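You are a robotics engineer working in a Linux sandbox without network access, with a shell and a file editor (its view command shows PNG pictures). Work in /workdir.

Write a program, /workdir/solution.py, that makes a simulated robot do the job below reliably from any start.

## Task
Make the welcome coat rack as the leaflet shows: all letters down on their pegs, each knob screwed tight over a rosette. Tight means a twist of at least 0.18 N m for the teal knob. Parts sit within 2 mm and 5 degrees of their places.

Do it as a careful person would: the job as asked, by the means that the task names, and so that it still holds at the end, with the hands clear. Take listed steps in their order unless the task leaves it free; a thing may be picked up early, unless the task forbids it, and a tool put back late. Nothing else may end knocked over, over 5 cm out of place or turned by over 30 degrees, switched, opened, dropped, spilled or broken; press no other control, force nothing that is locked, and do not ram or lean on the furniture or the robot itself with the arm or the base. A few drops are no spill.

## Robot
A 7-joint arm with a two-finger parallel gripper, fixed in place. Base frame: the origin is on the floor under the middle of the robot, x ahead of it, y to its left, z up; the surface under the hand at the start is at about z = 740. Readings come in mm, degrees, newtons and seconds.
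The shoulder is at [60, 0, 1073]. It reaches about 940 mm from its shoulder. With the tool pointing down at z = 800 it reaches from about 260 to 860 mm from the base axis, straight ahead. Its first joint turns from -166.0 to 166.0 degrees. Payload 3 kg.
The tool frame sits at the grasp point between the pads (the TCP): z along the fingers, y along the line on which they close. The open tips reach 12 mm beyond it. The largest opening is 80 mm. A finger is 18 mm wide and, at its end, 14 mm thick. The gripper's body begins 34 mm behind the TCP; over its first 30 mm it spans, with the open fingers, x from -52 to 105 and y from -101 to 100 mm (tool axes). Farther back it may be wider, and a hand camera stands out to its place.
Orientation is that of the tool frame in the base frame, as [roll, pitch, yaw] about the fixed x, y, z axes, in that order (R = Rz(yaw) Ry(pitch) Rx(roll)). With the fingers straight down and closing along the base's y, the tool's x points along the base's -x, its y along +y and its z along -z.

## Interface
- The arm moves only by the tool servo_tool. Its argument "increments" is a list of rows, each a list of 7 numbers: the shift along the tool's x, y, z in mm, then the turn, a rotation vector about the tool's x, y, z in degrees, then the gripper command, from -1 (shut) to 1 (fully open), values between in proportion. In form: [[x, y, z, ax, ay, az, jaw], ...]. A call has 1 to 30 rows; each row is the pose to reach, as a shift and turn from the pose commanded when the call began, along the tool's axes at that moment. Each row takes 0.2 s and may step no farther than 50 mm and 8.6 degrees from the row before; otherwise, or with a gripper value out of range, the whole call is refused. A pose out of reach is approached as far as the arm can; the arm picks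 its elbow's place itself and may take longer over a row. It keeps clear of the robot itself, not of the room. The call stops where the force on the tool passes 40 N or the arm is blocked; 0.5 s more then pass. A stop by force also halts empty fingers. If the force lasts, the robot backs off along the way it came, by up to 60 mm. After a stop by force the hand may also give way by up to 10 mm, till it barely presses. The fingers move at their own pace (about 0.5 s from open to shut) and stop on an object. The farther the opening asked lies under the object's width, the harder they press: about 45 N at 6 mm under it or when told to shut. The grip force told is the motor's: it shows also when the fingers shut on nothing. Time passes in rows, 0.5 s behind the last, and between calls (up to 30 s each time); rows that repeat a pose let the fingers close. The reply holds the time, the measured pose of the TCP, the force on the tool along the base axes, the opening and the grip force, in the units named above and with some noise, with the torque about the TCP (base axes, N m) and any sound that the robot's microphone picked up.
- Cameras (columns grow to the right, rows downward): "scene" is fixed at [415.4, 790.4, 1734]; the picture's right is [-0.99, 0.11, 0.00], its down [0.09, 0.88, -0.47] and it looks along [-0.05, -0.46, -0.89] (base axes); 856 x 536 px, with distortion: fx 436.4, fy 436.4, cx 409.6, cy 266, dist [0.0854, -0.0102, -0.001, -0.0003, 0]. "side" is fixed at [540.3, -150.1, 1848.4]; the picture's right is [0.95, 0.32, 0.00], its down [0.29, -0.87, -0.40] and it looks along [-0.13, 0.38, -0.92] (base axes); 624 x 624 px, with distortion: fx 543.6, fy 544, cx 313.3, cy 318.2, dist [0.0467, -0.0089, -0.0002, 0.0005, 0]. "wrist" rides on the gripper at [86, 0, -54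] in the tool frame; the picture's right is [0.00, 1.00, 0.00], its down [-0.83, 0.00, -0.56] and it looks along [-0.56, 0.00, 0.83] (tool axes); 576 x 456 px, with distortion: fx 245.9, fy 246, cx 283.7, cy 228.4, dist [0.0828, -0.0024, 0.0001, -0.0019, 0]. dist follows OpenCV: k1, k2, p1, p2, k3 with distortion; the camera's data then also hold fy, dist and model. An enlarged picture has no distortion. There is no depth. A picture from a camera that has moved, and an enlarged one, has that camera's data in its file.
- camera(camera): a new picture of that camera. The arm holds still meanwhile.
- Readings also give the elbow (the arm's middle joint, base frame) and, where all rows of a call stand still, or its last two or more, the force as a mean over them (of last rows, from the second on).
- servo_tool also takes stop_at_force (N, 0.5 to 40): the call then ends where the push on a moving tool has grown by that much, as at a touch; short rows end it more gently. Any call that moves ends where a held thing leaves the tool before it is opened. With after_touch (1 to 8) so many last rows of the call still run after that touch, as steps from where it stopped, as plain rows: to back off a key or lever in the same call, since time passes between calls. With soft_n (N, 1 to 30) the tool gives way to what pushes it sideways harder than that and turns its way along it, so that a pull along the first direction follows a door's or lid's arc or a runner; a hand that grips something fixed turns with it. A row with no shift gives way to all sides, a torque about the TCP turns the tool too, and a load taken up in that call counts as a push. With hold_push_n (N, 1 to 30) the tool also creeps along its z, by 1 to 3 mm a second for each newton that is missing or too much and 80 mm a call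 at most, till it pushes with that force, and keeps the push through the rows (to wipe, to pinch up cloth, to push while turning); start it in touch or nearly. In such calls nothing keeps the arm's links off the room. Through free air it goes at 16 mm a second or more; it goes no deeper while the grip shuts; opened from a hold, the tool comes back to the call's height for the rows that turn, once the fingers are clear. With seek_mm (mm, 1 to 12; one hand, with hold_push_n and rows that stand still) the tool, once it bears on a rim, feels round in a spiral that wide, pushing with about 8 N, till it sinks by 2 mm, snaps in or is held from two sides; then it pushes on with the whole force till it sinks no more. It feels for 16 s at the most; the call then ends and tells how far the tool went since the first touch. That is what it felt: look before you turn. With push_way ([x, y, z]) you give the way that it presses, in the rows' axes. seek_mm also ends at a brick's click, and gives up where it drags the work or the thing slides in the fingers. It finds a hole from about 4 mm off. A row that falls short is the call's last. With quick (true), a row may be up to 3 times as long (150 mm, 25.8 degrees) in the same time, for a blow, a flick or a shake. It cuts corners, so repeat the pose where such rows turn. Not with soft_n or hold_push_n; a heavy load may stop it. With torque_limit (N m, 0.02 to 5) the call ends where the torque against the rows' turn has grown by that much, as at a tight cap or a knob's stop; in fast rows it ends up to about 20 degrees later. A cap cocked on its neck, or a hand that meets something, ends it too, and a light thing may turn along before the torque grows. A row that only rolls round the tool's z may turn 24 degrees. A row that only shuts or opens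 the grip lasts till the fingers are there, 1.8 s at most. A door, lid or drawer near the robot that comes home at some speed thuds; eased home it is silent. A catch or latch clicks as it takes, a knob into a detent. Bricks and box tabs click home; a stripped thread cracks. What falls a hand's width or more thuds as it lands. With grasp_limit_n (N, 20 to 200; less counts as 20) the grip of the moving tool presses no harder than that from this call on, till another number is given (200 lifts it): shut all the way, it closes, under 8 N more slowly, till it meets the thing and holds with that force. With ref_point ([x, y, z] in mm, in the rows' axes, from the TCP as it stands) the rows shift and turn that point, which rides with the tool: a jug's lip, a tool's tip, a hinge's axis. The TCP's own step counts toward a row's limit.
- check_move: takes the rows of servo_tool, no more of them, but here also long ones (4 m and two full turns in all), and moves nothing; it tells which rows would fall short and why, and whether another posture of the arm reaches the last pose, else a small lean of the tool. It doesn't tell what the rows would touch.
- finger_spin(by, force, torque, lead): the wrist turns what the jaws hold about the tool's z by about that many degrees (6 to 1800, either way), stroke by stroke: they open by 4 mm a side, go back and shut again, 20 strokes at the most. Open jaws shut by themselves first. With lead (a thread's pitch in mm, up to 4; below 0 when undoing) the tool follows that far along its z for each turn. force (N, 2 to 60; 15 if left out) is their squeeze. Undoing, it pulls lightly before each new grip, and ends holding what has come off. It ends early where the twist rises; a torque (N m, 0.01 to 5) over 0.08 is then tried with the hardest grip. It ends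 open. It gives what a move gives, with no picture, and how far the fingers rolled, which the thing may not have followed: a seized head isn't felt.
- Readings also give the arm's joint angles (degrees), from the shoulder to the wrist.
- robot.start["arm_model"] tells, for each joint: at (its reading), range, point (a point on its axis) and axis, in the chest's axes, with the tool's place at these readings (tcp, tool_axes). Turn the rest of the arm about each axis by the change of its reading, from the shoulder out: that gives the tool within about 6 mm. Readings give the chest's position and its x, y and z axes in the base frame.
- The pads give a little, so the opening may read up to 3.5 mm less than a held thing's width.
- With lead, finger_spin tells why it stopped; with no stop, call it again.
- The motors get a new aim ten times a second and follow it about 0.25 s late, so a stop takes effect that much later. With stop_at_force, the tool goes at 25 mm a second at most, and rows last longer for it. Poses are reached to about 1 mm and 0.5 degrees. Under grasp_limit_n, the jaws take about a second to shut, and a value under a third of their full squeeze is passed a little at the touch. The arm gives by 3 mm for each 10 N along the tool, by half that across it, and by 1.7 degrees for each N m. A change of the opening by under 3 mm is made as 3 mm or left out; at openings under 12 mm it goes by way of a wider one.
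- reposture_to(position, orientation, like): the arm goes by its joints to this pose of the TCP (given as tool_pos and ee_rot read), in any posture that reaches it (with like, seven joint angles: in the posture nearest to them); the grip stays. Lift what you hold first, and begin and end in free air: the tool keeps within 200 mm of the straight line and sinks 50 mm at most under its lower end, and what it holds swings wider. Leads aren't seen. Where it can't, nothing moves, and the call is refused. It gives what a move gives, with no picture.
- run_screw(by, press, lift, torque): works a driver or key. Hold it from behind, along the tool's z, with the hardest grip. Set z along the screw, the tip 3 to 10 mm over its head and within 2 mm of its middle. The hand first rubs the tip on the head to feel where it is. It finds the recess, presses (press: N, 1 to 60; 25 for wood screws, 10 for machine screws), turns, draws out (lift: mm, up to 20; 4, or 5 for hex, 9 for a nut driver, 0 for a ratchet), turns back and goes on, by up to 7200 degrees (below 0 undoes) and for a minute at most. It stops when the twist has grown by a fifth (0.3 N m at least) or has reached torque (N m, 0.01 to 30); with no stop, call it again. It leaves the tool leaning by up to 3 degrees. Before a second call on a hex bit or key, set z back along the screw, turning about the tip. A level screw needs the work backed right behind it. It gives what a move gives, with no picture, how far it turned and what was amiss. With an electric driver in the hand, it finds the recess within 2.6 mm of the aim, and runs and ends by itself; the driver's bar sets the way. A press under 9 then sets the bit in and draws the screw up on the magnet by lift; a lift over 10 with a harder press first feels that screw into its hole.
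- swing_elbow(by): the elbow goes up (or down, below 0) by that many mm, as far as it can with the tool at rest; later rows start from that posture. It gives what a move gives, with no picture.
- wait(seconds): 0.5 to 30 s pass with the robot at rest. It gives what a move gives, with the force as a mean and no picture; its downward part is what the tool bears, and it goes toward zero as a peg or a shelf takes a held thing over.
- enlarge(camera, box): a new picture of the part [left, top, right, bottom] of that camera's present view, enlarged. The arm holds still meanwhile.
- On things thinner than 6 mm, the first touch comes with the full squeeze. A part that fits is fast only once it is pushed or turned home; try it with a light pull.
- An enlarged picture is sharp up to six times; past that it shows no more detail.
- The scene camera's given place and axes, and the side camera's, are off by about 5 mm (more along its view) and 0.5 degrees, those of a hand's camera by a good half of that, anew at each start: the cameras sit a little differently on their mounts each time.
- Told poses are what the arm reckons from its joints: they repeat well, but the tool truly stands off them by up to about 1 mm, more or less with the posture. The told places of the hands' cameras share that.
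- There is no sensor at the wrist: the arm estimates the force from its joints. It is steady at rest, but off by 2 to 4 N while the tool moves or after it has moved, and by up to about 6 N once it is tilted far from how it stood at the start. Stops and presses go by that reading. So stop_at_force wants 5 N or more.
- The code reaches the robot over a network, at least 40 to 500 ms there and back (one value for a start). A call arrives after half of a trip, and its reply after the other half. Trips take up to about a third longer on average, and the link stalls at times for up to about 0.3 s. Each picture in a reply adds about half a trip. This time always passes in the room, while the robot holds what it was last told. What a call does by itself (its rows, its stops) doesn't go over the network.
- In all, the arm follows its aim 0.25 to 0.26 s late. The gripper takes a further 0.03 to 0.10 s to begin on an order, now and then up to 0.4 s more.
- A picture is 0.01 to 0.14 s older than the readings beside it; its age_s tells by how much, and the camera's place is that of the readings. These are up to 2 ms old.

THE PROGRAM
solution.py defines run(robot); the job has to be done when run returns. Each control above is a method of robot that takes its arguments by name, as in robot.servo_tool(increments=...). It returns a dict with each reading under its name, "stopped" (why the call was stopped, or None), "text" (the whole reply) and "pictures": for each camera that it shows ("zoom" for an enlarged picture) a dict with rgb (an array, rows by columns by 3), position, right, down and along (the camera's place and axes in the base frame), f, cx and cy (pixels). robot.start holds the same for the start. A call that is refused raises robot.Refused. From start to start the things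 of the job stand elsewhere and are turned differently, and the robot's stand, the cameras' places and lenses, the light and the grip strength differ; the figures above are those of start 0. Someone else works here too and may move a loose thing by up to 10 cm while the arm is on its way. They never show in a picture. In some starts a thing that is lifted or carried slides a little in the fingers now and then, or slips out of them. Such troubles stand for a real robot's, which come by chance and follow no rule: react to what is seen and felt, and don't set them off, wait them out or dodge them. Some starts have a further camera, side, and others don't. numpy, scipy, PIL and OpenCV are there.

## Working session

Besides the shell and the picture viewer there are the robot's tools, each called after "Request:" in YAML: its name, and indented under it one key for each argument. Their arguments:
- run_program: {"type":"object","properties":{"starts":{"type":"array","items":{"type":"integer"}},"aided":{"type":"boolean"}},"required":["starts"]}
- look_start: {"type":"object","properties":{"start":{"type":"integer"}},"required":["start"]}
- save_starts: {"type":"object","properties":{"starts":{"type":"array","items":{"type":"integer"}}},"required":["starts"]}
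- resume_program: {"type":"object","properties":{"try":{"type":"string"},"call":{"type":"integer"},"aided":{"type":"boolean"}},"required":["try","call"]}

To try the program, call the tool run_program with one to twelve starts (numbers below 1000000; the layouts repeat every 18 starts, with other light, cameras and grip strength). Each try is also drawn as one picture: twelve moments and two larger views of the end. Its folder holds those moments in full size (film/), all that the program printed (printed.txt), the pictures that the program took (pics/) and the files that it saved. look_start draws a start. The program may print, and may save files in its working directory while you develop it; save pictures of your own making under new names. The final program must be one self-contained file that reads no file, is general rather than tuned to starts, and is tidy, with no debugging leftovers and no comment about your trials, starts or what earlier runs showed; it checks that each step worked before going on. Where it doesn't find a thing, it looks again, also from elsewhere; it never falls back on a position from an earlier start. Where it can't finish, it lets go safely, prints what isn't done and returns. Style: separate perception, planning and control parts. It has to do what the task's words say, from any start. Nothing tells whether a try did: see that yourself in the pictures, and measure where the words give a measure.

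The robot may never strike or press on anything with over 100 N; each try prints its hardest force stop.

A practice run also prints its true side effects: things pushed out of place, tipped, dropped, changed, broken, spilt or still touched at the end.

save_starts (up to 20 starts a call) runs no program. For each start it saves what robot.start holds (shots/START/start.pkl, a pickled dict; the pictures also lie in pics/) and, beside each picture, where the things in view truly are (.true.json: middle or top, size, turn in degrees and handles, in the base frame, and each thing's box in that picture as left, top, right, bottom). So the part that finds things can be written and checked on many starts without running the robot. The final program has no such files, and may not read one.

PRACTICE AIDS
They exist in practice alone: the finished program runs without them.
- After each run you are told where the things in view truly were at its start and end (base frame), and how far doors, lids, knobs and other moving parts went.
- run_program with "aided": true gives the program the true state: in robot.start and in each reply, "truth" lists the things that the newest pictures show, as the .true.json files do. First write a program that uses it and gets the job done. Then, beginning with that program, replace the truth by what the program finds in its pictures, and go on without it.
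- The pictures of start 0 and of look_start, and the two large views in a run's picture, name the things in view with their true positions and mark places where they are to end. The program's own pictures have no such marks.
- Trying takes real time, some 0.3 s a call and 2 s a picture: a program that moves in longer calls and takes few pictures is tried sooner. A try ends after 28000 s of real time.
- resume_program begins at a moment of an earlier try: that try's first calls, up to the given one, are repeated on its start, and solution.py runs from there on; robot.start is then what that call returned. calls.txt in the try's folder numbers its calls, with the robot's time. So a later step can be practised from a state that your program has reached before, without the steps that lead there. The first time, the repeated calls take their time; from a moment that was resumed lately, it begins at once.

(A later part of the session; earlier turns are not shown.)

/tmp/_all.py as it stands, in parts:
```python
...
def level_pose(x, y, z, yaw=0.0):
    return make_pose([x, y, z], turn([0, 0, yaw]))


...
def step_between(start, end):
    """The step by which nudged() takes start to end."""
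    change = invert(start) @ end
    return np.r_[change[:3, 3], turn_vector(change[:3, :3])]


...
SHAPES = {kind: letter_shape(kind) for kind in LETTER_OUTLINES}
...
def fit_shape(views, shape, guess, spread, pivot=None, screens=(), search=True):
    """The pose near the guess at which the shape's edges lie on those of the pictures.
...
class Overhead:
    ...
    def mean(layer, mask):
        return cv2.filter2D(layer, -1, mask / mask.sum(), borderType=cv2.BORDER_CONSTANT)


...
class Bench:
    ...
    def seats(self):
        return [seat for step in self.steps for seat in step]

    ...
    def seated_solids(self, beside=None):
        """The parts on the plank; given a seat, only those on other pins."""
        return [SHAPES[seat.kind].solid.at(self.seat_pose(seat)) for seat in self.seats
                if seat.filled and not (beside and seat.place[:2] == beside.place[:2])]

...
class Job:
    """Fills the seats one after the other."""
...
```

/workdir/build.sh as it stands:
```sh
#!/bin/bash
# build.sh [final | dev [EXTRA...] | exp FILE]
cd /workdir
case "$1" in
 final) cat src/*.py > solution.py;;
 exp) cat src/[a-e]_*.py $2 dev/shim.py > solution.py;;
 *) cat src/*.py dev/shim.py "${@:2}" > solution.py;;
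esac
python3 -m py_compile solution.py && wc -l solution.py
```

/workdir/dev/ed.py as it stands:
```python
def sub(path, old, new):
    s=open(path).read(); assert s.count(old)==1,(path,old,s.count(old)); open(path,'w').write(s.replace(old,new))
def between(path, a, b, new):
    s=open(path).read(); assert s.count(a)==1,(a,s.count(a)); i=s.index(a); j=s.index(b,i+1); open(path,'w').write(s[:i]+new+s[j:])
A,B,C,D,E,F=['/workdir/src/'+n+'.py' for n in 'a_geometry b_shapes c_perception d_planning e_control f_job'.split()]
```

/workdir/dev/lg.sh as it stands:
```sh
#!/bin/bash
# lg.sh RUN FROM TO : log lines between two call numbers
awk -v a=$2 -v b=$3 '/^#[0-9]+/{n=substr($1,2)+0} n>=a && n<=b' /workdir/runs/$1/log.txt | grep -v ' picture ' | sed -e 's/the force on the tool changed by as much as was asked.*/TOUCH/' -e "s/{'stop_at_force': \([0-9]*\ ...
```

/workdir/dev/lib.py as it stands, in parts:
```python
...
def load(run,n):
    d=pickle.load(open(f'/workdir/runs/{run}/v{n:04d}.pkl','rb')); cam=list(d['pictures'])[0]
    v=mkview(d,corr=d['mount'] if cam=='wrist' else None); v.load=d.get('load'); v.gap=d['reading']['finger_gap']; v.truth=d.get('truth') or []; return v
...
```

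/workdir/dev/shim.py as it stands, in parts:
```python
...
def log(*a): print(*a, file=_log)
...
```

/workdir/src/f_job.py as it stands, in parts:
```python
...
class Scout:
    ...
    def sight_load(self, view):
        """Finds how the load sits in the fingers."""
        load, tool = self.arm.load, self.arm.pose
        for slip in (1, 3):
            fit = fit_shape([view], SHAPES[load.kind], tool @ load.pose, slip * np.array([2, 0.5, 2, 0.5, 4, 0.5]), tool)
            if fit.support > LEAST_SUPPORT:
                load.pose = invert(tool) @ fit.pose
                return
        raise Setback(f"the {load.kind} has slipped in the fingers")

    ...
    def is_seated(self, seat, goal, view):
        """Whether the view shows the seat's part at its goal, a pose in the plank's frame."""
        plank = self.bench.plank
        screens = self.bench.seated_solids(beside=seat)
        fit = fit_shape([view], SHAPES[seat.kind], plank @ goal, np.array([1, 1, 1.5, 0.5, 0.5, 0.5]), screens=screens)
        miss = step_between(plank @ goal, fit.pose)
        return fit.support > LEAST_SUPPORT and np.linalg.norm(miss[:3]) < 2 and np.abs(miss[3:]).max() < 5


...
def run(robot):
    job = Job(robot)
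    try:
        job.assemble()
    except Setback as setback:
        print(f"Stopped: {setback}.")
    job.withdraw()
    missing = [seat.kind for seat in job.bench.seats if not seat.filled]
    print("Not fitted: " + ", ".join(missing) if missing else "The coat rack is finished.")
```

```bash
cd /workdir/dev && python3 - <<'E'
from ed import *
sub(F,'''            fit = fit_shape([view], SHAPES[load.kind], tool @ load.pose, slip * np.array([2, 0.5, 2, 0.5, 4, 0.5]), tool)
''','''            spread = slip * np.array([2, 0.5, 2, 0.5, 4, 0.5])
            fit = fit_shape([view], SHAPES[load.kind], tool @ load.pose, spread, tool)
''')
sub(F,'''        plank = self.bench.plank
        screens = self.bench.seated_solids(beside=seat)
        fit = fit_shape([view], SHAPES[seat.kind], plank @ goal, np.array([1, 1, 1.5, 0.5, 0.5, 0.5]), screens=screens)
        miss = step_between(plank @ goal, fit.pose)
''','''        place, screens = self.bench.plank @ goal, self.bench.seated_solids(beside=seat)
        fit = fit_shape([view], SHAPES[seat.kind], place, np.array([1, 1, 1.5, 0.5, 0.5, 0.5]), screens=screens)
        miss = step_between(place, fit.pose)
''')
sub(F,'''    except Setback as setback:
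        print(f"Stopped: {setback}.")
''','''    except (Setback, ArithmeticError, ValueError) as trouble:
        print(f"Stopped: {trouble}.")
''')
E
cat > exp/moved_plank.py <<'E'

# ---- experiment: the program's idea of the plank is put off, as if the plank had been moved
_thread_on = Job.thread_on
_OFF = {1: (60, 0, 0), 3: (-20, 25, 8), 5: (-57, 0, 0), 8: (8, -6, 1), 11: (-80, 40, -12)}
def _thread_on2(self, seat, goal):
    off = _OFF.pop(self.bench.seats.index(seat), None)
    if off:
        self.bench.plank = self.bench.plank @ level_pose(off[0], off[1], 0, off[2]); print(f'#{self.arm.robot.n} plank off', seat.kind, off); log('PLANK OFF', off)
    return _thread_on(self, seat, goal)
Job.thread_on = _thread_on2
E
cd .. && ./build.sh dev dev/exp/moved_plank.py
```

```text
1968 solution.py
```

Request:
run_program:
  starts: [21,30]
  aided: true

```text
start 21: the program ran to its end; ended at 1417 s after 541 calls; force stops 0; side effects: none; picture: runs/024_start21/film.png
truly, at the start (base frame, mm): blue plank middle [459.0, 318.0, 761.0], turned -45.0 degrees; wooden w letter middle [357.0, 792.0, 748.0], turned -93.0 degrees; wooden e letter middle [143.0, 548.0, 748.0], turned -13.0 degrees; wooden l letter middle [210.0, 512.0, 748.0], turned 143.0 degrees; wooden c letter middle [369.0, 678.0, 748.0], turned 130.0 degrees; wooden o letter middle [260.0, 293.0, 748.0], turned 133.0 degrees; wooden m letter middle [206.0, 383.0, 748.0], turned -54.0 degrees; wooden e letter middle [304.0, 574.0, 748.0], turned 135.0 degrees; gilt rosette middle [680.0, 43.0, 745.0], turned 52.0 degrees; gilt rosette middle [886.0, 145.0, 745.0], turned -143.0 degrees; gilt rosette middle [732.0, 143.0, 745.0], turned 14.0 degrees; teal knob middle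 [599.0, 31.0, 758.0], turned -157.0 degrees; teal knob middle [505.0, 64.0, 758.0], turned -123.0 degrees; teal knob middle [807.0, 241.0, 758.0], turned -80.0 degrees
truly, at the end (base frame, mm): blue plank middle [457.0, 315.0, 761.0], turned -45.0 degrees; wooden w letter middle [363.0, 459.0, 770.0], turned -45.0 degrees; wooden e letter middle [613.0, 212.0, 770.0], turned -45.0 degrees; wooden l letter middle [444.0, 379.0, 770.0], turned -45.0 degrees; wooden c letter middle [481.0, 342.0, 770.0], turned -45.0 degrees; wooden o letter middle [523.0, 301.0, 770.0], turned 135.0 degrees; wooden m letter middle [571.0, 254.0, 770.0], turned -45.0 degrees; wooden e letter middle [409.0, 414.0, 770.0], turned -45.0 degrees; gilt rosette middle [429.0, 287.0, 767.0], turned 74.0 degrees; gilt rosette middle [532.0, 185.0, 767.0], turned -105.0 degrees; gilt rosette middle [326.0, 388.0, 767.0], turned -45.0 degrees; teal knob middle [429.0, 287.0, 790.0], turned -109.0 degrees; teal knob middle [326.0, 389.0, 790.0], turned -99.0 degrees; teal knob middle [532.0, 185.0, 790.0], turned -152.0 degrees; coat rack leaflet middle [631.0, 477.0, 873.0], turned -49.0 degrees
#68 plank off E (60, 0, 0)
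#72 thread_on: the plank is not where it was
#143 plank off C (-20, 25, 8)
#148 thread_on: the plank is not where it was
#221 lay_down: stopped in row 4: the held thing left the tool; the commanded pose is 
#261 plank off M (-57, 0, 0)
#265 thread_on: the plank is not where it was
#354 plank off rosette (8, -6, 1)
#436 plank off knob (-80, 40, -12)
#439 thread_on: the plank is not where it was
The coat rack is finished.

start 30: the program ran to its end; ended at 1737 s after 539 calls; force stops 1, the hardest at 40 N; side effects: none; picture: runs/024_start30/film.png
truly, at the start (base frame, mm): blue plank middle [550.0, 0.0, 761.0], turned -90.0 degrees; wooden w letter middle [780.0, 419.0, 748.0], turned -58.0 degrees; wooden e letter middle [496.0, 383.0, 748.0], turned -104.0 degrees; wooden l letter middle [476.0, 287.0, 748.0], turned -30.0 degrees; wooden c letter middle [590.0, 405.0, 748.0], turned -177.0 degrees; wooden o letter middle [619.0, 314.0, 748.0], turned -116.0 degrees; wooden m letter middle [406.0, 182.0, 748.0], turned 151.0 degrees; wooden e letter middle [840.0, 204.0, 748.0], turned -124.0 degrees; gilt rosette middle [685.0, -173.0, 745.0], turned 51.0 degrees; gilt rosette middle [449.0, -324.0, 745.0], turned 143.0 degrees; gilt rosette middle [544.0, -341.0, 745.0], turned 172.0 degrees; teal knob middle [587.0, -439.0, 758.0], turned -89.0 degrees; teal knob middle [613.0, -369.0, 758.0], turned 138.0 degrees; teal knob middle [720.0, -416.0, 758.0], turned -90.0 degrees; coat rack leaflet middle [833.0, -77.0, 873.0], turned -90.0 degrees
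truly, at the end (base frame, mm): blue plank middle [549.0, 0.0, 761.0], turned -90.0 degrees; wooden w letter middle [587.0, 168.0, 770.0], turned -90.0 degrees; wooden e letter middle [586.0, 103.0, 770.0], turned -91.0 degrees; wooden l letter middle [586.0, 55.0, 770.0], turned -90.0 degrees; wooden c letter middle [585.0, 2.0, 770.0], turned -90.0 degrees; wooden o letter middle [585.0, -57.0, 770.0], turned -90.0 degrees; wooden m letter middle [584.0, -124.0, 770.0], turned -91.0 degrees; wooden e letter middle [584.0, -184.0, 770.0], turned -91.0 degrees; gilt rosette middle [509.0, 0.0, 767.0], turned 60.0 degrees; gilt rosette middle [510.0, 145.0, 767.0], turned 90.0 degrees; gilt rosette middle [508.0, -144.0, 767.0], turned -150.0 degrees; teal knob middle [508.0, -144.0, 790.0], turned -42.0 degrees; teal knob middle [510.0, 146.0, 790.0], turned -169.0 degrees; teal knob middle [509.0, 1.0, 790.0], turned -39.0 degrees; coat rack leaflet middle [833.0, -77.0, 873.0], turned -90.0 degrees
#39 approach: the W is not where it was
#82 plank off E (60, 0, 0)
#112 thread_on: the E does not go on
#181 plank off C (-20, 25, 8)
#182 thread_on: stopped in row 2: the held thing left the tool; the commanded pose is 
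#245 plank off M (-57, 0, 0)
#268 thread_on: the M has slipped in the fingers
#369 plank off rosette (8, -6, 1)
#436 plank off knob (-80, 40, -12)
#439 thread_on: the plank is not where it was
The coat rack is finished.
```

```bash
cd /workdir && dev/lg.sh 024_start30 82 113 150 | grep -v '^>>' | cut -c1-150 | awk 'NR<=24'; echo ...; dev/lg.sh 024_start30 245 268 150 | grep -E 'fit|stopped' | cut -c1-170; cd dev; cat > t_creep.py <<'E'
import pickle,glob,sys
for run in sys.argv[1:]:
  for r in sorted(glob.glob(f'/workdir/runs/{run}')):
    last=None; out=[]
    for f in sorted(glob.glob(r+'/v*.pkl')):
        d=pickle.load(open(f,'rb')); t=[x for x in d.get('truth') or [] if 'plank' in x['name']]
        if t and (cur:=(*t[0]['centre'][:2],t[0]['yaw']))!=last: out.append(f"#{int(f[-8:-4])}/{sum(d['bench']['filled'])}:{cur[0]:.0f},{cur[1]:.0f},{cur[2]:.0f}"); last=cur
    print(r[-11:],*out)
E
python3 t_creep.py '024*' '018*' '015*'
```

```text
#82 t202.9 n5  [496.4 386.3 797.3] [179.7 0.2 -104.3] F [-1.9 0.1 -1.3] gap 55.5 j [36 32 5 119 -5 29 -31]
PLANK OFF (60 0 0)
#83 t204.6 n2  [496.4 386.0 814.9] [179.6 0.2 -104.4] F [-1.8 -0.9 -1.4] gap 55.5 j [36 29 6 120 -5 31 -31]
#84 t209.0 n17  [585.8 47.0 816.6] [179.5 0.3 -89.9] F [-0.5 1.0 0.8] gap 55.5 j [0 23 5 131 -4 27 -82]
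#85 t210.4 n2  [585.8 47.1 799.6] [179.2 0.7 -89.9] F [-0.8 0.4 1.2] gap 55.5 j [-1 25 5 130 -4 25 -83]
   fit E 0.94/208 [-0.28  0.43  0.47  0.05  0.15 -0.08] at [585.56  43.32 784.14]
   fit plank 0.61/114 [-5.58 -0.12 -0.03  0.13  0.11  0.03] at [550.71 -54.77 761.86]
#87 t212.5 n2  [585.5 52.1 795.5] [179.2 0.7 -89.9] F [-0.8 -0.2 2.0] gap 55.5 j [0 26 5 130 -4 25 -82]
#88 t214.8 n21 f10 [585.9 52.0 793.1] [179.2 0.7 -89.9] F [-1.0 0.3 2.3] gap 55.5 j [0 26 5 130 -4 24 -82] stopped in row 7: TOUCH
#89 t232.2 n5 {'hold_push_n': 15 'seek_mm': 4} [588.7 52.0 792.6] [179.1 0.5 -90.3] F [-3.0 -2.5 9.6] gap 55.5 j [-1 27 6 129 -5 25 -81] the tool went
#90 t233.7 n2  [588.4 52.3 797.5] [179.5 0.9 -89.3] F [-0.9 0.1 -1.2] gap 55.5 j [-1 26 6 130 -4 25 -82]
#91 t235.0 n2  [588.1 52.4 801.4] [179.1 0.5 -90.3] F [-0.6 0.4 -2.0] gap 55.5 j [-1 26 6 130 -4 26 -81]
#92 t236.4 n2  [586.2 51.9 801.2] [179.1 0.5 -89.8] F [0.1 -0.1 -1.2] gap 55.5 j [-1 25 6 130 -5 26 -82]
#93 t237.9 n2  [586.1 51.9 801.1] [179.5 0.9 -89.8] F [0.3 -0.1 -1.0] gap 55.5 j [-2 25 6 131 -4 25 -82]
   fit E 0.93/208 [-0.11  0.06 -0.48  0.6   0.24 -0.25] at [586.07  48.2  786.13]
   fit plank 0.68/109 [-4.16  0.94  0.3   0.17  0.01 -0.45] at [551.64 -50.62 762.18]
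#95 t240.1 n2  [587.1 55.5 794.8] [179.1 0.9 -90.7] F [-0.1 0.6 0.3] gap 55.5 j [-1 26 6 130 -4 25 -81]
#96 t241.6 n3  [587.7 56.4 795.8] [178.7 1.3 -90.7] F [-0.6 0.2 -0.4] gap 55.5 j [-1 26 7 129 -4 26 -81]
#97 t243.2 n3  [587.6 55.3 795.2] [179.1 0.9 -90.2] F [-0.7 0.3 -0.2] gap 55.5 j [-1 26 6 130 -4 25 -81]
#98 t244.8 n3  [587.7 55.3 795.4] [179.1 0.9 -90.7] F [-1.1 -0.2 -0.6] gap 55.5 j [-1 26 6 130 -4 25 -81]
#99 t247.1 n21 f10 [587.5 55.4 792.7] [179.0 0.9 -90.7] F [-1.4 -0.8 1.0] gap 55.5 j [-1 27 6 130 -4 25 -81] stopped in row 7: TOUCH
#100 t264.5 n5 {'hold_push_n': 15 'seek_mm': 4} [587.1 54.0 792.2] [178.7 0.9 -91.6] F [0.8 0.0 7.2] gap 55.5 j [-2 27 7 130 -5 25 -80] the tool went 
#101 t265.9 n2  [586.3 53.7 797.6] [178.7 1.0 -90.6] F [-2.1 0.5 0.5] gap 55.5 j [-2 26 7 130 -5 26 -81]
#102 t267.2 n2  [586.8 54.4 800.4] [178.7 0.9 -91.6] F [-2.5 -0.4 0.1] gap 55.5 j [-2 26 7 130 -4 26 -80]
...
   fit M 0.93/233 [-0.36 -0.41  0.1  -0.01  0.05 -0.07] at [586.26 -67.2  785.36]
   fit plank 0.78/125 [ 0.95  0.11 -0.64  0.02 -0.03 -0.22] at [552.87  55.76 762.24]
#254 t607.5 n21 f10 [588.1 -45.1 792.6] [-179.7 -0.3 89.3] F [-0.4 1.2 2.2] gap 55.5 j [-5 26 0 130 0 24 85] stopped in row 6: TOUCH
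   fit M 0.93/230 [ 0.15 -0.01 -2.01 -0.26 -0.33  0.33] at [585.88 -67.67 786.94]
   fit plank 0.78/125 [-0.29 -0.06 -0.2  -0.02  0.   -0.06] at [552.81  56.04 762.04]
#262 t635.0 n22 f10 [587.7 -45.8 790.7] [-179.5 -0.8 89.6] F [-1.6 0.1 1.3] gap 55.5 j [-4 27 0 130 2 24 84] stopped in row 6: TOUCH
   fit M 0.91/230 [ 0.19 -0.   -2.59 -0.52 -0.32  0.07] at [586.51 -67.5  787.3 ]
   fit plank 0.78/128 [-0.28 -0.17  0.1   0.07  0.01 -0.23] at [552.65  56.33 762.15]
024_start21 #3/0:459,318,-45 #61/0:460,318,-45 #428/10:459,317,-45 #488/11:458,316,-44 #538/12:457,315,-45
024_start30 #3/0:550,0,-90 #94/1:552,0,-90 #268/5:551,0,-90 #493/11:550,0,-90 #536/12:549,0,-90Traceback (most recent call last):
  File "/workdir/dev/t_creep.py", line 7, in <module>
    if t and (cur:=(*t[0]['centre'][:2],t[0]['yaw']))!=last: out.append(f"#{int(f[-8:-4])}/{sum(d['bench']['filled'])}:{cur[0]:.0f},{cur[1]:.0f},{cur[2]:.0f}"); last=cur
                                                                                                ~^^^^^^^^^
KeyError: 'bench'
```

```bash
cd /workdir && cat runs/02[1-4]*/log.txt runs/018*/log.txt | awk '/^>> /{ctx=$2} /fit plank/{split($3,a,"/"); print ctx, a[1]}' | sort | awk '{n[$1]++; v[$1,n[$1]]=$2} END{for(k in n){printf "%s n=%d lowest:", k, n[k]; for(i=1;i<=14&&i<=n[k];i++) printf " %s", v[k,i]; print " median " v[k,int((n[k]+1)/2)]}}'
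```

```text
screw_tight n=25 lowest: 0.92 0.93 0.94 0.94 0.95 0.95 0.95 0.95 0.95 0.95 0.95 0.96 0.96 0.96 median 0.96
prepare n=78 lowest: 0.78 0.87 0.88 0.89 0.89 0.89 0.90 0.91 0.91 0.92 0.92 0.94 0.94 0.94 median 0.96
thread_on n=234 lowest: 0.16 0.17 0.37 0.40 0.43 0.60 0.61 0.68 0.78 0.78 0.78 0.88 0.90 0.91 median 0.98
park n=62 lowest: 0.73 0.75 0.75 0.78 0.81 0.82 0.83 0.83 0.83 0.83 0.83 0.83 0.84 0.84 median 0.87
```

```bash
cd /workdir && ./build.sh dev && rm -f runs/0{01,02,03,04,05,06,07,08,09,10}_*/v*.pkl
```

```text
1958 solution.py
```

Request:
run_program:
  starts: [17,37,45,38,41,44,47,49,50]
  aided: true

```text
start 17: the program ran to its end; ended at 1139 s after 355 calls; force stops 0; side effects: none; picture: runs/025_start17/film.png
truly, at the start (base frame, mm): blue plank middle [460.0, 389.0, 761.0], turned -45.0 degrees; wooden w letter middle [367.0, 709.0, 748.0], turned -42.0 degrees; wooden e letter middle [64.0, 577.0, 748.0], turned 162.0 degrees; wooden l letter middle [228.0, 591.0, 748.0], turned -173.0 degrees; wooden c letter middle [454.0, 598.0, 748.0], turned 37.0 degrees; wooden o letter middle [153.0, 511.0, 748.0], turned 13.0 degrees; wooden m letter middle [271.0, 379.0, 748.0], turned 74.0 degrees; wooden e letter middle [113.0, 665.0, 748.0], turned 129.0 degrees; gilt rosette middle [384.0, 278.0, 745.0], turned -1.0 degrees; gilt rosette middle [694.0, 229.0, 745.0], turned 146.0 degrees; gilt rosette middle [902.0, 194.0, 745.0], turned 115.0 degrees; teal knob middle [483.0, 173.0, 758.0], turned 36.0 degrees; teal knob middle [799.0, 241.0, 758.0], turned -114.0 degrees; teal knob middle [744.0, 73.0, 758.0], turned 151.0 degrees
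truly, at the end (base frame, mm): blue plank middle [458.0, 387.0, 761.0], turned -45.0 degrees; wooden w letter middle [366.0, 532.0, 770.0], turned -45.0 degrees; wooden e letter middle [411.0, 486.0, 770.0], turned -46.0 degrees; wooden l letter middle [445.0, 451.0, 770.0], turned -45.0 degrees; wooden c letter middle [482.0, 414.0, 770.0], turned -45.0 degrees; wooden o letter middle [524.0, 372.0, 770.0], turned -45.0 degrees; wooden m letter middle [571.0, 324.0, 770.0], turned -45.0 degrees; wooden e letter middle [613.0, 282.0, 770.0], turned -45.0 degrees; gilt rosette middle [430.0, 358.0, 767.0], turned -15.0 degrees; gilt rosette middle [328.0, 462.0, 767.0], turned 45.0 degrees; gilt rosette middle [532.0, 255.0, 767.0], turned 134.0 degrees; teal knob middle [328.0, 462.0, 790.0], turned 56.0 degrees; teal knob middle [430.0, 358.0, 790.0], turned -98.0 degrees; teal knob middle [532.0, 255.0, 790.0], turned -170.0 degrees; coat rack leaflet middle [723.0, 536.0, 873.0], turned -44.0 degrees
#167 thread_on: stopped in row 7: the held thing left the tool; the commanded pose is 
The coat rack is finished.

start 37: the program ran to its end; ended at 1323 s after 474 calls; force stops 0; side effects: none; picture: runs/025_start37/film.png
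truly, at the start (base frame, mm): blue plank middle [434.0, 430.0, 761.0], turned -46.0 degrees; wooden w letter middle [34.0, 654.0, 748.0], turned 59.0 degrees; wooden e letter middle [153.0, 504.0, 748.0], turned -74.0 degrees; wooden l letter middle [299.0, 710.0, 748.0], turned -26.0 degrees; wooden c letter middle [144.0, 736.0, 748.0], turned 32.0 degrees; wooden o letter middle [334.0, 332.0, 748.0], turned 134.0 degrees; wooden m letter middle [126.0, 589.0, 748.0], turned -39.0 degrees; wooden e letter middle [398.0, 786.0, 748.0], turned -85.0 degrees; gilt rosette middle [585.0, 123.0, 745.0], turned 163.0 degrees; gilt rosette middle [445.0, 219.0, 745.0], turned -140.0 degrees; gilt rosette middle [647.0, 73.0, 745.0], turned -126.0 degrees; teal knob middle [743.0, 328.0, 758.0], turned -114.0 degrees; teal knob middle [623.0, 210.0, 758.0], turned -166.0 degrees; teal knob middle [700.0, 183.0, 758.0], turned -100.0 degrees
truly, at the end (base frame, mm): blue plank middle [431.0, 427.0, 761.0], turned -46.0 degrees; wooden w letter middle [340.0, 573.0, 770.0], turned -46.0 degrees; wooden e letter middle [385.0, 526.0, 770.0], turned -46.0 degrees; wooden l letter middle [419.0, 491.0, 770.0], turned -46.0 degrees; wooden c letter middle [455.0, 454.0, 770.0], turned -46.0 degrees; wooden o letter middle [496.0, 411.0, 770.0], turned 134.0 degrees; wooden m letter middle [543.0, 363.0, 770.0], turned -46.0 degrees; wooden e letter middle [584.0, 320.0, 770.0], turned -46.0 degrees; gilt rosette middle [301.0, 503.0, 767.0], turned 105.0 degrees; gilt rosette middle [402.0, 399.0, 767.0], turned -107.0 degrees; gilt rosette middle [503.0, 295.0, 767.0], turned -75.0 degrees; teal knob middle [503.0, 294.0, 790.0], turned -55.0 degrees; teal knob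 middle [402.0, 399.0, 790.0], turned -169.0 degrees; teal knob middle [301.0, 503.0, 790.0], turned 28.0 degrees; coat rack leaflet middle [578.0, 585.0, 873.0], turned -42.0 degrees
#51 carry_out: stopped in row 5: the held thing left the tool; the commanded pose is 
#262 carry_out: stopped in row 5: the held thing left the tool; the commanded pose is 
The coat rack is finished.

start 45: the program ran to its end; ended at 1328 s after 459 calls; force stops 0; side effects: none; picture: runs/025_start45/film.png
truly, at the start (base frame, mm): blue plank middle [445.0, 398.0, 761.0], turned -48.0 degrees; wooden w letter middle [245.0, 720.0, 748.0], turned -58.0 degrees; wooden e letter middle [180.0, 460.0, 748.0], turned -76.0 degrees; wooden l letter middle [170.0, 657.0, 748.0], turned 114.0 degrees; wooden c letter middle [409.0, 778.0, 748.0], turned -180.0 degrees; wooden o letter middle [219.0, 593.0, 748.0], turned 168.0 degrees; wooden m letter middle [238.0, 393.0, 748.0], turned 113.0 degrees; wooden e letter middle [330.0, 684.0, 748.0], turned 141.0 degrees; gilt rosette middle [698.0, 44.0, 745.0], turned 153.0 degrees; gilt rosette middle [761.0, 286.0, 745.0], turned 42.0 degrees; gilt rosette middle [848.0, 203.0, 745.0], turned -90.0 degrees; teal knob middle [689.0, 337.0, 758.0], turned 141.0 degrees; teal knob middle [645.0, 124.0, 758.0], turned 138.0 degrees; teal knob middle [574.0, 482.0, 758.0], turned 165.0 degrees
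truly, at the end (base frame, mm): blue plank middle [443.0, 396.0, 761.0], turned -48.0 degrees; wooden w letter middle [357.0, 545.0, 770.0], turned -48.0 degrees; wooden e letter middle [593.0, 285.0, 770.0], turned -48.0 degrees; wooden l letter middle [433.0, 461.0, 770.0], turned -48.0 degrees; wooden c letter middle [468.0, 422.0, 770.0], turned -48.0 degrees; wooden o letter middle [508.0, 378.0, 770.0], turned 132.0 degrees; wooden m letter middle [553.0, 329.0, 770.0], turned -48.0 degrees; wooden e letter middle [400.0, 497.0, 770.0], turned -48.0 degrees; gilt rosette middle [414.0, 369.0, 767.0], turned -168.0 degrees; gilt rosette middle [316.0, 476.0, 767.0], turned -18.0 degrees; gilt rosette middle [511.0, 262.0, 767.0], turned 128.0 degrees; teal knob middle [414.0, 369.0, 790.0], turned 158.0 degrees; teal knob middle [316.0, 476.0, 790.0], turned 164.0 degrees; teal knob middle [511.0, 262.0, 790.0], turned 128.0 degrees; coat rack leaflet middle [663.0, 599.0, 873.0], turned -46.0 degrees
#53 carry_out: stopped in row 5: the held thing left the tool; the commanded pose is 
#128 thread_on: stopped in row 13: the held thing left the tool; the commanded pose is
#200 carry_out: stopped in row 5: the held thing left the tool; the commanded pose is 
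#245 carry_out: stopped in row 5: the held thing left the tool; the commanded pose is 
The coat rack is finished.

start 38: the program ran to its end; ended at 1176 s after 374 calls; force stops 0; side effects: none; picture: runs/025_start38/film.png
truly, at the start (base frame, mm): blue plank middle [365.0, 378.0, 761.0], turned -46.0 degrees; wooden w letter middle [237.0, 671.0, 748.0], turned -47.0 degrees; wooden e letter middle [39.0, 592.0, 748.0], turned -72.0 degrees; wooden l letter middle [283.0, 835.0, 748.0], turned -78.0 degrees; wooden c letter middle [132.0, 723.0, 748.0], turned 68.0 degrees; wooden o letter middle [126.0, 558.0, 748.0], turned -141.0 degrees; wooden m letter middle [358.0, 770.0, 748.0], turned 171.0 degrees; wooden e letter middle [322.0, 640.0, 748.0], turned -16.0 degrees; gilt rosette middle [563.0, 163.0, 745.0], turned -30.0 degrees; gilt rosette middle [442.0, 86.0, 745.0], turned -96.0 degrees; gilt rosette middle [588.0, 78.0, 745.0], turned 48.0 degrees; teal knob middle [580.0, -11.0, 758.0], turned -132.0 degrees; teal knob middle [770.0, 199.0, 758.0], turned 18.0 degrees; teal knob middle [662.0, 118.0, 758.0], turned -96.0 degrees
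truly, at the end (base frame, mm): blue plank middle [363.0, 376.0, 761.0], turned -46.0 degrees; wooden w letter middle [273.0, 522.0, 770.0], turned -46.0 degrees; wooden e letter middle [517.0, 269.0, 770.0], turned -46.0 degrees; wooden l letter middle [352.0, 440.0, 770.0], turned -46.0 degrees; wooden c letter middle [388.0, 403.0, 770.0], turned -46.0 degrees; wooden o letter middle [429.0, 360.0, 770.0], turned 134.0 degrees; wooden m letter middle [475.0, 312.0, 770.0], turned -46.0 degrees; wooden e letter middle [318.0, 475.0, 770.0], turned -46.0 degrees; gilt rosette middle [234.0, 452.0, 767.0], turned -76.0 degrees; gilt rosette middle [435.0, 243.0, 767.0], turned -76.0 degrees; gilt rosette middle [335.0, 348.0, 767.0], turned 104.0 degrees; teal knob middle [435.0, 244.0, 790.0], turned -82.0 degrees; teal knob middle [335.0, 348.0, 790.0], turned 67.0 degrees; teal knob middle [234.0, 453.0, 790.0], turned -46.0 degrees; coat rack leaflet middle [622.0, 520.0, 873.0], turned -57.0 degrees
#87 approach: the L is not where it was
The coat rack is finished.

start 41: the program ran to its end; ended at 1088 s after 337 calls; force stops 0; side effects: none; picture: runs/025_start41/film.png
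truly, at the start (base frame, mm): blue plank middle [435.0, 376.0, 761.0], turned -44.0 degrees; wooden w letter middle [213.0, 664.0, 748.0], turned 179.0 degrees; wooden e letter middle [7.0, 575.0, 748.0], turned -119.0 degrees; wooden l letter middle [224.0, 365.0, 748.0], turned 149.0 degrees; wooden c letter middle [103.0, 616.0, 748.0], turned 58.0 degrees; wooden o letter middle [247.0, 820.0, 748.0], turned -174.0 degrees; wooden m letter middle [392.0, 751.0, 748.0], turned 71.0 degrees; wooden e letter middle [136.0, 712.0, 748.0], turned 126.0 degrees; gilt rosette middle [312.0, 291.0, 745.0], turned -45.0 degrees; gilt rosette middle [787.0, 257.0, 745.0], turned -96.0 degrees; gilt rosette middle [480.0, 138.0, 745.0], turned 109.0 degrees; teal knob middle [632.0, 62.0, 758.0], turned 107.0 degrees; teal knob middle [551.0, 97.0, 758.0], turned 84.0 degrees; teal knob middle [413.0, 199.0, 758.0], turned 59.0 degrees
truly, at the end (base frame, mm): blue plank middle [433.0, 375.0, 761.0], turned -44.0 degrees; wooden w letter middle [338.0, 519.0, 770.0], turned -44.0 degrees; wooden e letter middle [384.0, 473.0, 770.0], turned -44.0 degrees; wooden l letter middle [419.0, 440.0, 770.0], turned -44.0 degrees; wooden c letter middle [457.0, 403.0, 770.0], turned -44.0 degrees; wooden o letter middle [499.0, 362.0, 770.0], turned 136.0 degrees; wooden m letter middle [547.0, 315.0, 770.0], turned -44.0 degrees; wooden e letter middle [590.0, 273.0, 770.0], turned -44.0 degrees; gilt rosette middle [301.0, 448.0, 767.0], turned 15.0 degrees; gilt rosette middle [509.0, 245.0, 767.0], turned -164.0 degrees; gilt rosette middle [405.0, 346.0, 767.0], turned 136.0 degrees; teal knob middle [509.0, 246.0, 790.0], turned 127.0 degrees; teal knob middle [405.0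, 347.0, 790.0], turned 104.0 degrees; teal knob middle [301.0, 448.0, 790.0], turned 83.0 degrees; coat rack leaflet middle [615.0, 488.0, 873.0], turned -45.0 degrees
The coat rack is finished.

start 44: the program ran to its end; ended at 1054 s after 342 calls; force stops 0; side effects: none; picture: runs/025_start44/film.png
truly, at the start (base frame, mm): blue plank middle [389.0, 460.0, 761.0], turned -45.0 degrees; wooden w letter middle [218.0, 751.0, 748.0], turned -33.0 degrees; wooden e letter middle [111.0, 513.0, 748.0], turned -126.0 degrees; wooden l letter middle [148.0, 795.0, 748.0], turned -58.0 degrees; wooden c letter middle [-14.0, 661.0, 748.0], turned 58.0 degrees; wooden o letter middle [315.0, 778.0, 748.0], turned 116.0 degrees; wooden m letter middle [269.0, 386.0, 748.0], turned 107.0 degrees; wooden e letter middle [180.0, 657.0, 748.0], turned -129.0 degrees; gilt rosette middle [648.0, 226.0, 745.0], turned -145.0 degrees; gilt rosette middle [405.0, 246.0, 745.0], turned -78.0 degrees; gilt rosette middle [549.0, 485.0, 745.0], turned -170.0 degrees; teal knob middle [668.0, 315.0, 758.0], turned 119.0 degrees; teal knob middle [707.0, 169.0, 758.0], turned 87.0 degrees; teal knob middle [525.0, 199.0, 758.0], turned -170.0 degrees; coat rack leaflet middle [588.0, 666.0, 873.0], turned -48.0 degrees
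truly, at the end (base frame, mm): blue plank middle [389.0, 456.0, 761.0], turned -45.0 degrees; wooden w letter middle [295.0, 601.0, 770.0], turned -45.0 degrees; wooden e letter middle [341.0, 555.0, 770.0], turned -45.0 degrees; wooden l letter middle [376.0, 521.0, 770.0], turned -45.0 degrees; wooden c letter middle [413.0, 484.0, 770.0], turned -45.0 degrees; wooden o letter middle [455.0, 442.0, 770.0], turned 135.0 degrees; wooden m letter middle [502.0, 395.0, 770.0], turned -45.0 degrees; wooden e letter middle [545.0, 352.0, 770.0], turned -45.0 degrees; gilt rosette middle [258.0, 531.0, 767.0], turned -45.0 degrees; gilt rosette middle [361.0, 428.0, 767.0], turned -45.0 degrees; gilt rosette middle [463.0, 326.0, 767.0], turned 165.0 degrees; teal knob middle [258.0, 531.0, 790.0], turned 166.0 degrees; teal knob middle [463.0, 326.0, 790.0], turned 144.0 degrees; teal knob middle [361.0, 428.0, 790.0], turned -122.0 degrees; coat rack leaflet middle [588.0, 666.0, 873.0], turned -48.0 degrees
The coat rack is finished.

start 47: the program ran to its end; ended at 1078 s after 336 calls; force stops 0; side effects: none; picture: runs/025_start47/film.png
truly, at the start (base frame, mm): blue plank middle [536.0, 85.0, 761.0], turned -89.0 degrees; wooden w letter middle [499.0, 466.0, 748.0], turned 29.0 degrees; wooden e letter middle [340.0, 417.0, 748.0], turned -3.0 degrees; wooden l letter middle [378.0, 584.0, 748.0], turned 95.0 degrees; wooden c letter middle [595.0, 524.0, 748.0], turned -20.0 degrees; wooden o letter middle [463.0, 565.0, 748.0], turned 69.0 degrees; wooden m letter middle [380.0, 146.0, 748.0], turned 35.0 degrees; wooden e letter middle [369.0, 260.0, 748.0], turned 109.0 degrees; gilt rosette middle [472.0, -226.0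, 745.0], turned 80.0 degrees; gilt rosette middle [367.0, -211.0, 745.0], turned 154.0 degrees; gilt rosette middle [392.0, -16.0, 745.0], turned 128.0 degrees; teal knob middle [559.0, -250.0, 758.0], turned 136.0 degrees; teal knob middle [749.0, -240.0, 758.0], turned -52.0 degrees; teal knob middle [780.0, -107.0, 758.0], turned 55.0 degrees
truly, at the end (base frame, mm): blue plank middle [534.0, 85.0, 761.0], turned -90.0 degrees; wooden w letter middle [568.0, 254.0, 770.0], turned -90.0 degrees; wooden e letter middle [569.0, 189.0, 770.0], turned -89.0 degrees; wooden l letter middle [569.0, 140.0, 770.0], turned -90.0 degrees; wooden c letter middle [570.0, 87.0, 770.0], turned -90.0 degrees; wooden o letter middle [570.0, 29.0, 770.0], turned 90.0 degrees; wooden m letter middle [571.0, -38.0, 770.0], turned -90.0 degrees; wooden e letter middle [571.0, -98.0, 770.0], turned -90.0 degrees; gilt rosette middle [495.0, -60.0, 767.0], turned 91.0 degrees; gilt rosette middle [492.0, 230.0, 767.0], turned -89.0 degrees; gilt rosette middle [493.0, 85.0, 767.0], turned 150.0 degrees; teal knob middle [494.0, 85.0, 790.0], turned -171.0 degrees; teal knob middle [493.0, 230.0, 790.0], turned -5.0 degrees; teal knob middle [495.0, -60.0, 790.0], turned -19.0 degrees; coat rack leaflet middle [763.0, 183.0, 873.0], turned -96.0 degrees
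The coat rack is finished.

start 49: the program ran to its end; ended at 1267 s after 419 calls; force stops 0; side effects: none; picture: runs/025_start49/film.png
truly, at the start (base frame, mm): blue plank middle [418.0, 364.0, 761.0], turned -45.0 degrees; wooden w letter middle [385.0, 758.0, 748.0], turned 106.0 degrees; wooden e letter middle [112.0, 457.0, 748.0], turned -100.0 degrees; wooden l letter middle [169.0, 528.0, 748.0], turned 105.0 degrees; wooden c letter middle [179.0, 797.0, 748.0], turned 14.0 degrees; wooden o letter middle [207.0, 659.0, 748.0], turned -78.0 degrees; wooden m letter middle [262.0, 334.0, 748.0], turned 44.0 degrees; wooden e letter middle [257.0, 761.0, 748.0], turned 120.0 degrees; gilt rosette middle [794.0, 201.0, 745.0], turned -100.0 degrees; gilt rosette middle [765.0, 354.0, 745.0], turned 57.0 degrees; gilt rosette middle [348.0, 232.0, 745.0], turned -80.0 degrees; teal knob middle [587.0, 63.0, 758.0], turned 6.0 degrees; teal knob middle [666.0, 133.0, 758.0], turned -20.0 degrees; teal knob middle [434.0, 121.0, 758.0], turned -72.0 degrees
truly, at the end (base frame, mm): blue plank middle [416.0, 363.0, 761.0], turned -45.0 degrees; wooden w letter middle [321.0, 507.0, 770.0], turned -44.0 degrees; wooden e letter middle [368.0, 461.0, 770.0], turned -45.0 degrees; wooden l letter middle [402.0, 427.0, 770.0], turned -45.0 degrees; wooden c letter middle [440.0, 390.0, 770.0], turned -45.0 degrees; wooden o letter middle [482.0, 349.0, 770.0], turned -45.0 degrees; wooden m letter middle [529.0, 301.0, 770.0], turned -45.0 degrees; wooden e letter middle [572.0, 259.0, 770.0], turned -45.0 degrees; gilt rosette middle [285.0, 436.0, 767.0], turned 12.0 degrees; gilt rosette middle [491.0, 232.0, 767.0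], turned 134.0 degrees; gilt rosette middle [388.0, 334.0, 767.0], turned -75.0 degrees; teal knob middle [285.0, 436.0, 790.0], turned 44.0 degrees; teal knob middle [491.0, 232.0, 790.0], turned -21.0 degrees; teal knob middle [388.0, 334.0, 790.0], turned -50.0 degrees; coat rack leaflet middle [598.0, 565.0, 873.0], turned -43.0 degrees
#41 approach: the W is not where it was
The coat rack is finished.

start 50: the program ran to its end; ended at 1010 s after 314 calls; force stops 0; side effects: none; picture: runs/025_start50/film.png
truly, at the start (base frame, mm): blue plank middle [530.0, 248.0, 761.0], turned -45.0 degrees; wooden w letter middle [336.0, 536.0, 748.0], turned 30.0 degrees; wooden e letter middle [302.0, 293.0, 748.0], turned -151.0 degrees; wooden l letter middle [409.0, 677.0, 748.0], turned -45.0 degrees; wooden c letter middle [477.0, 589.0, 748.0], turned 45.0 degrees; wooden o letter middle [180.0, 472.0, 748.0], turned -107.0 degrees; wooden m letter middle [217.0, 368.0, 748.0], turned 41.0 degrees; wooden e letter middle [301.0, 447.0, 748.0], turned -152.0 degrees; gilt rosette middle [561.0, 24.0, 745.0], turned -100.0 degrees; gilt rosette middle [791.0, 106.0, 745.0], turned 28.0 degrees; gilt rosette middle [604.0, 367.0, 745.0], turned -2.0 degrees; teal knob middle [670.0, -31.0, 758.0], turned 6.0 degrees; teal knob middle [696.0, -125.0, 758.0], turned 48.0 degrees; teal knob middle [722.0, 266.0, 758.0], turned -86.0 degrees
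truly, at the end (base frame, mm): blue plank middle [529.0, 246.0, 761.0], turned -45.0 degrees; wooden w letter middle [435.0, 390.0, 770.0], turned -45.0 degrees; wooden e letter middle [481.0, 344.0, 770.0], turned -45.0 degrees; wooden l letter middle [516.0, 310.0, 770.0], turned -45.0 degrees; wooden c letter middle [553.0, 273.0, 770.0], turned -45.0 degrees; wooden o letter middle [595.0, 231.0, 770.0], turned 135.0 degrees; wooden m letter middle [642.0, 184.0, 770.0], turned -45.0 degrees; wooden e letter middle [685.0, 142.0, 770.0], turned -45.0 degrees; gilt rosette middle [501.0, 217.0, 767.0], turned -76.0 degrees; gilt rosette middle [398.0, 319.0, 767.0], turned 105.0 degrees; gilt rosette middle [604.0, 115.0, 767.0], turned -45.0 degrees; teal knob middle [398.0, 319.0, 790.0], turned 63.0 degrees; teal knob middle [604.0, 115.0, 790.0], turned -42.0 degrees; teal knob middle [501.0, 217.0, 790.0], turned -98.0 degrees; coat rack leaflet middle [795.0, 401.0, 873.0], turned -45.0 degrees
The coat rack is finished.
```

```bash
cd /workdir/dev && cat > t_spin.py <<'E'
import re,glob,sys,numpy as np
np.set_printoptions(precision=2,suppress=True,linewidth=200)
num=lambda s:np.array([float(x) for x in re.findall(r'-?\d+\.?\d*',s)])
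rows=[]
for f in sorted(glob.glob(f'/workdir/runs/{sys.argv[1]}/log.txt')):
    L=open(f).read().split('\n')
    for i,l in enumerate(L):
        if l.startswith('>> screw_tight'):
            pos=lambda l:num(re.search(r'\[([^\]]*)\]',l).group(1))
            before=[x for x in L[i-12:i] if 'fit plank' in x][-1]; kn=[x for x in L[i-12:i] if 'fit knob' in x][-1]
            p0=pos(L[i-1]); u=(p0[:2]-[60,0]); u/=np.linalg.norm(u); R=np.array([u,[-u[1],u[0]]])
            j=i+1; seq=[]; prev=p0
            while 'picture' not in L[j]:
                if ' finge ' in L[j]: seq.append((R@(prev-p0)[:2],R@(pos(L[j])-p0)[:2]))
                if L[j].startswith('#'): prev=pos(L[j])
                j+=1
            after=L[j+1]; pb=num(before.split('at')[1]); pa=num(after.split('at')[1])
            rows.append(np.r_[R@(pa-pb)[:2],pa[2]-pb[2],seq[0][1],seq[1][0],seq[1][1],seq[-1][1],num(re.search(r'\[([^\]]*)\]',kn).group(1))[:3],len(seq)])
rows=np.array(rows); print('creep r,t,z | end1 | start2 | end2 | last | load xyz | n'); print(rows[:12]); print(rows.mean(0)); print(rows.std(0))
E
python3 t_spin.py '025*'; grep -A22 '>> screw_tight' ../runs/025_start47/log.txt | head -24 | cut -c1-190
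```

```text
creep r,t,z | end1 | start2 | end2 | last | load xyz | n
[[ 0.4  -0.68  0.18 -0.21 -0.24 -0.5   0.06 -0.43 -1.64  0.83 -0.44  0.15 -0.43  0.6   5.  ]
 [-2.05 -0.38 -0.23 -0.07 -0.35 -0.27 -0.57  0.08 -0.49 -0.05 -1.2   0.06  0.58  0.43  5.  ]
 [-1.32  0.55  0.29  0.39 -0.33  0.93 -0.16 -0.25 -0.89  2.15 -0.02  0.14 -0.09  0.01  5.  ]
 [-1.85 -0.48 -0.14  0.26 -0.32  0.71 -0.1  -0.9  -0.66  0.84 -0.82  0.1   0.46 -0.26  5.  ]
 [-2.45  0.38  0.02 -0.42  0.03 -0.5  -0.03 -2.07  0.72  0.23  0.2   0.16 -0.15  0.1   5.  ]
 [-0.92 -0.01  0.21 -0.53  0.47  0.08 -0.06 -0.75 -0.22  0.67 -0.44  0.2   0.41  0.05  5.  ]
 [-0.54 -0.58  0.02 -0.45  0.04 -0.17  1.   -0.6  -0.12 -0.41 -0.59  0.37 -0.97 -0.2   5.  ]
 [-1.81  0.75 -0.05 -0.84  0.1  -0.11  0.3  -1.52 -0.18  0.3   0.11  0.28  0.11 -0.05  5.  ]
 [-0.8  -0.48  0.   -0.94  0.02 -0.69 -0.15 -2.69  0.08 -0.33 -0.5   0.43  0.   -0.22  5.  ]
 [-0.99 -0.32 -0.06 -0.39 -0.55 -0.58 -0.2  -0.46 -1.04 -0.47 -0.6   0.24  0.12 -0.06  5.  ]
 [-0.13 -0.07  0.09 -0.5  -0.92 -0.57  0.   -0.07 -0.64  0.14 -0.28  0.19  0.19 -0.07  5.  ]
 [-1.41 -0.41  0.89 -0.63 -0.11  0.38 -0.55 -0.32 -0.17  0.65 -0.47  0.06  0.49 -0.21  5.  ]]
[-0.93 -0.27  0.08 -0.3  -0.21  0.07  0.02 -0.52 -0.37  0.4  -0.44  0.14  0.12  0.01  4.89]
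[0.63 0.4  0.28 0.46 0.37 0.65 0.36 0.79 0.47 0.88 0.37 0.17 0.39 0.27 0.31]
>> screw_tight 
#239 t492.8 finge n0 {'by': 720, 'lead': 1.0, 'torque': 0.26} [494.6, 228.1, 804.6] [179.7, 0.2, -159.7] F [0.2, 1.1, 0.1] gap 53.8 j [29, 20, -1, 139, 2, 21, 6] fingers rolled: 720.0 stroke
#240 t493.9 servo n2  [492.9, 228.6, 800.9] [-180.0, -0.2, -159.7] F [-0.4, 0.7, 0.0] gap 53.8 j [30, 21, -2, 138, 2, 21, 6]
#241 t495.1 servo n3  [493.1, 228.6, 801.3] [-180.0, -0.2, -159.7] F [-0.9, 0.7, -0.1] gap 53.8 j [30, 21, -2, 138, 2, 21, 6]
#242 t496.4 servo n3  [494.1, 228.9, 800.3] [-180.0, 0.3, -159.7] F [-0.4, 0.5, -0.1] gap 53.8 j [30, 21, -2, 138, 2, 20, 6]
#243 t497.7 servo n3  [493.0, 229.2, 801.0] [180.0, -0.2, -159.7] F [-0.6, 0.8, -0.3] gap 53.8 j [30, 21, -2, 138, 2, 21, 6]
#244 t548.3 finge n0 {'by': 720, 'lead': 1.0, 'torque': 0.26} [493.7, 229.0, 801.6] [179.5, 0.3, -160.3] F [0.8, -0.2, 0.5] gap 52.9 j [27, 21, 0, 139, 1, 20, 7] fingers rolled: 720.0 stroke
#245 t549.4 servo n2  [493.1, 228.7, 800.6] [180.0, -0.2, -160.3] F [0.4, 0.4, 0.3] gap 52.9 j [28, 21, 0, 138, 0, 21, 8]
#246 t597.9 finge n0 {'by': 720, 'lead': 1.0, 'torque': 0.26} [493.5, 228.2, 801.1] [179.2, -0.2, -160.9] F [0.2, 1.1, -0.8] gap 53.8 j [28, 21, 0, 138, 2, 21, 7] fingers rolled: 720.0 strok
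#247 t599.0 servo n2  [493.4, 228.7, 801.1] [-179.9, 0.1, -161.0] F [0.0, 0.9, -0.6] gap 53.8 j [29, 21, -1, 138, 1, 20, 8]
#248 t609.9 finge n0 {'by': 720, 'lead': 1.0, 'torque': 0.26} [493.5, 228.5, 801.0] [-179.9, 0.2, -171.6] F [-1.6, 0.9, -0.3] gap 53.8 j [31, 21, -3, 139, 2, 20, 18] fingers rolled: 2.0 stro
#249 t620.9 finge n0 {'by': 90, 'lead': 1.0, 'torque': 0.26} [493.6, 228.3, 800.8] [-179.9, 0.3, -173.7] F [-0.8, 0.0, -0.6] gap 53.8 j [31, 21, -3, 139, 3, 20, 20] fingers rolled: 1.0 strok
#250 t622.3 servo n3  [493.6, 228.3, 800.8] [-179.9, 0.3, -173.7] F [-0.8, -0.2, -0.6] gap 47.8 j [31, 21, -3, 139, 3, 20, 20]
#251 t624.0 servo n5  [492.8, 228.2, 842.9] [-179.9, 0.3, -173.7] F [0.2, 1.1, -0.1] gap 47.8 j [32, 14, -4, 140, 2, 26, 20]
#252 picture {'camera': 'wrist'}
   fit plank 0.97/368 [ 0.39 -0.33 -0.04  0.07 -0.07 -0.  ] at [536.24  84.08 760.99]
   fit knob 0.93/172 [-0.23 -0.19  0.05 -0.06  0.08  0.04] at [492.63 228.35 771.04]
>> fill knob (0.0, -41.0, 10.0)
>> approach 
#253 t628.1 servo n12  [543.9, -201.9, 842.8] [-179.8, -0.4, 133.7] F [0.4, 0.8, 0.4] gap 47.8 j [1, 20, -22, 132, 15, 30, 13]
#254 t629.4 servo n3  [558.3, -249.6, 842.5] [-179.7, -0.3, 130.2] F [1.3, 0.2, 0.8] gap 47.8 j [-3, 25, -22, 125, 16, 34, 12]
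#255 t630.5 servo n2  [558.0, -249.9, 808.3] [-179.9, 0.0, 129.9] F [0.3, 0.0, 1.1] gap 47.8 j [-5, 29, -20, 124, 20, 30, 10]
#256 picture {'camera': 'wrist'}
--
```

```bash
cd /workdir && ./build.sh final && grep -n -i -E 'truth|pickle|open\(|debug|TODO|trial|earlier' solution.py; md5sum solution.py
```

```text
1887 solution.py
541:TRIAL_STEPS = np.random.default_rng(0).normal(size=(3000, 6)) * np.linspace(0, 3, 3000).clip(0, 1)[:, None]
603:            steps = TRIAL_STEPS * stage * spread
1195:        """The cost of using a grip at a tool pose; it rises with each earlier try close to that pose."""
f48d362a79b3726d6dc10ae9e097a58c  solution.py
```

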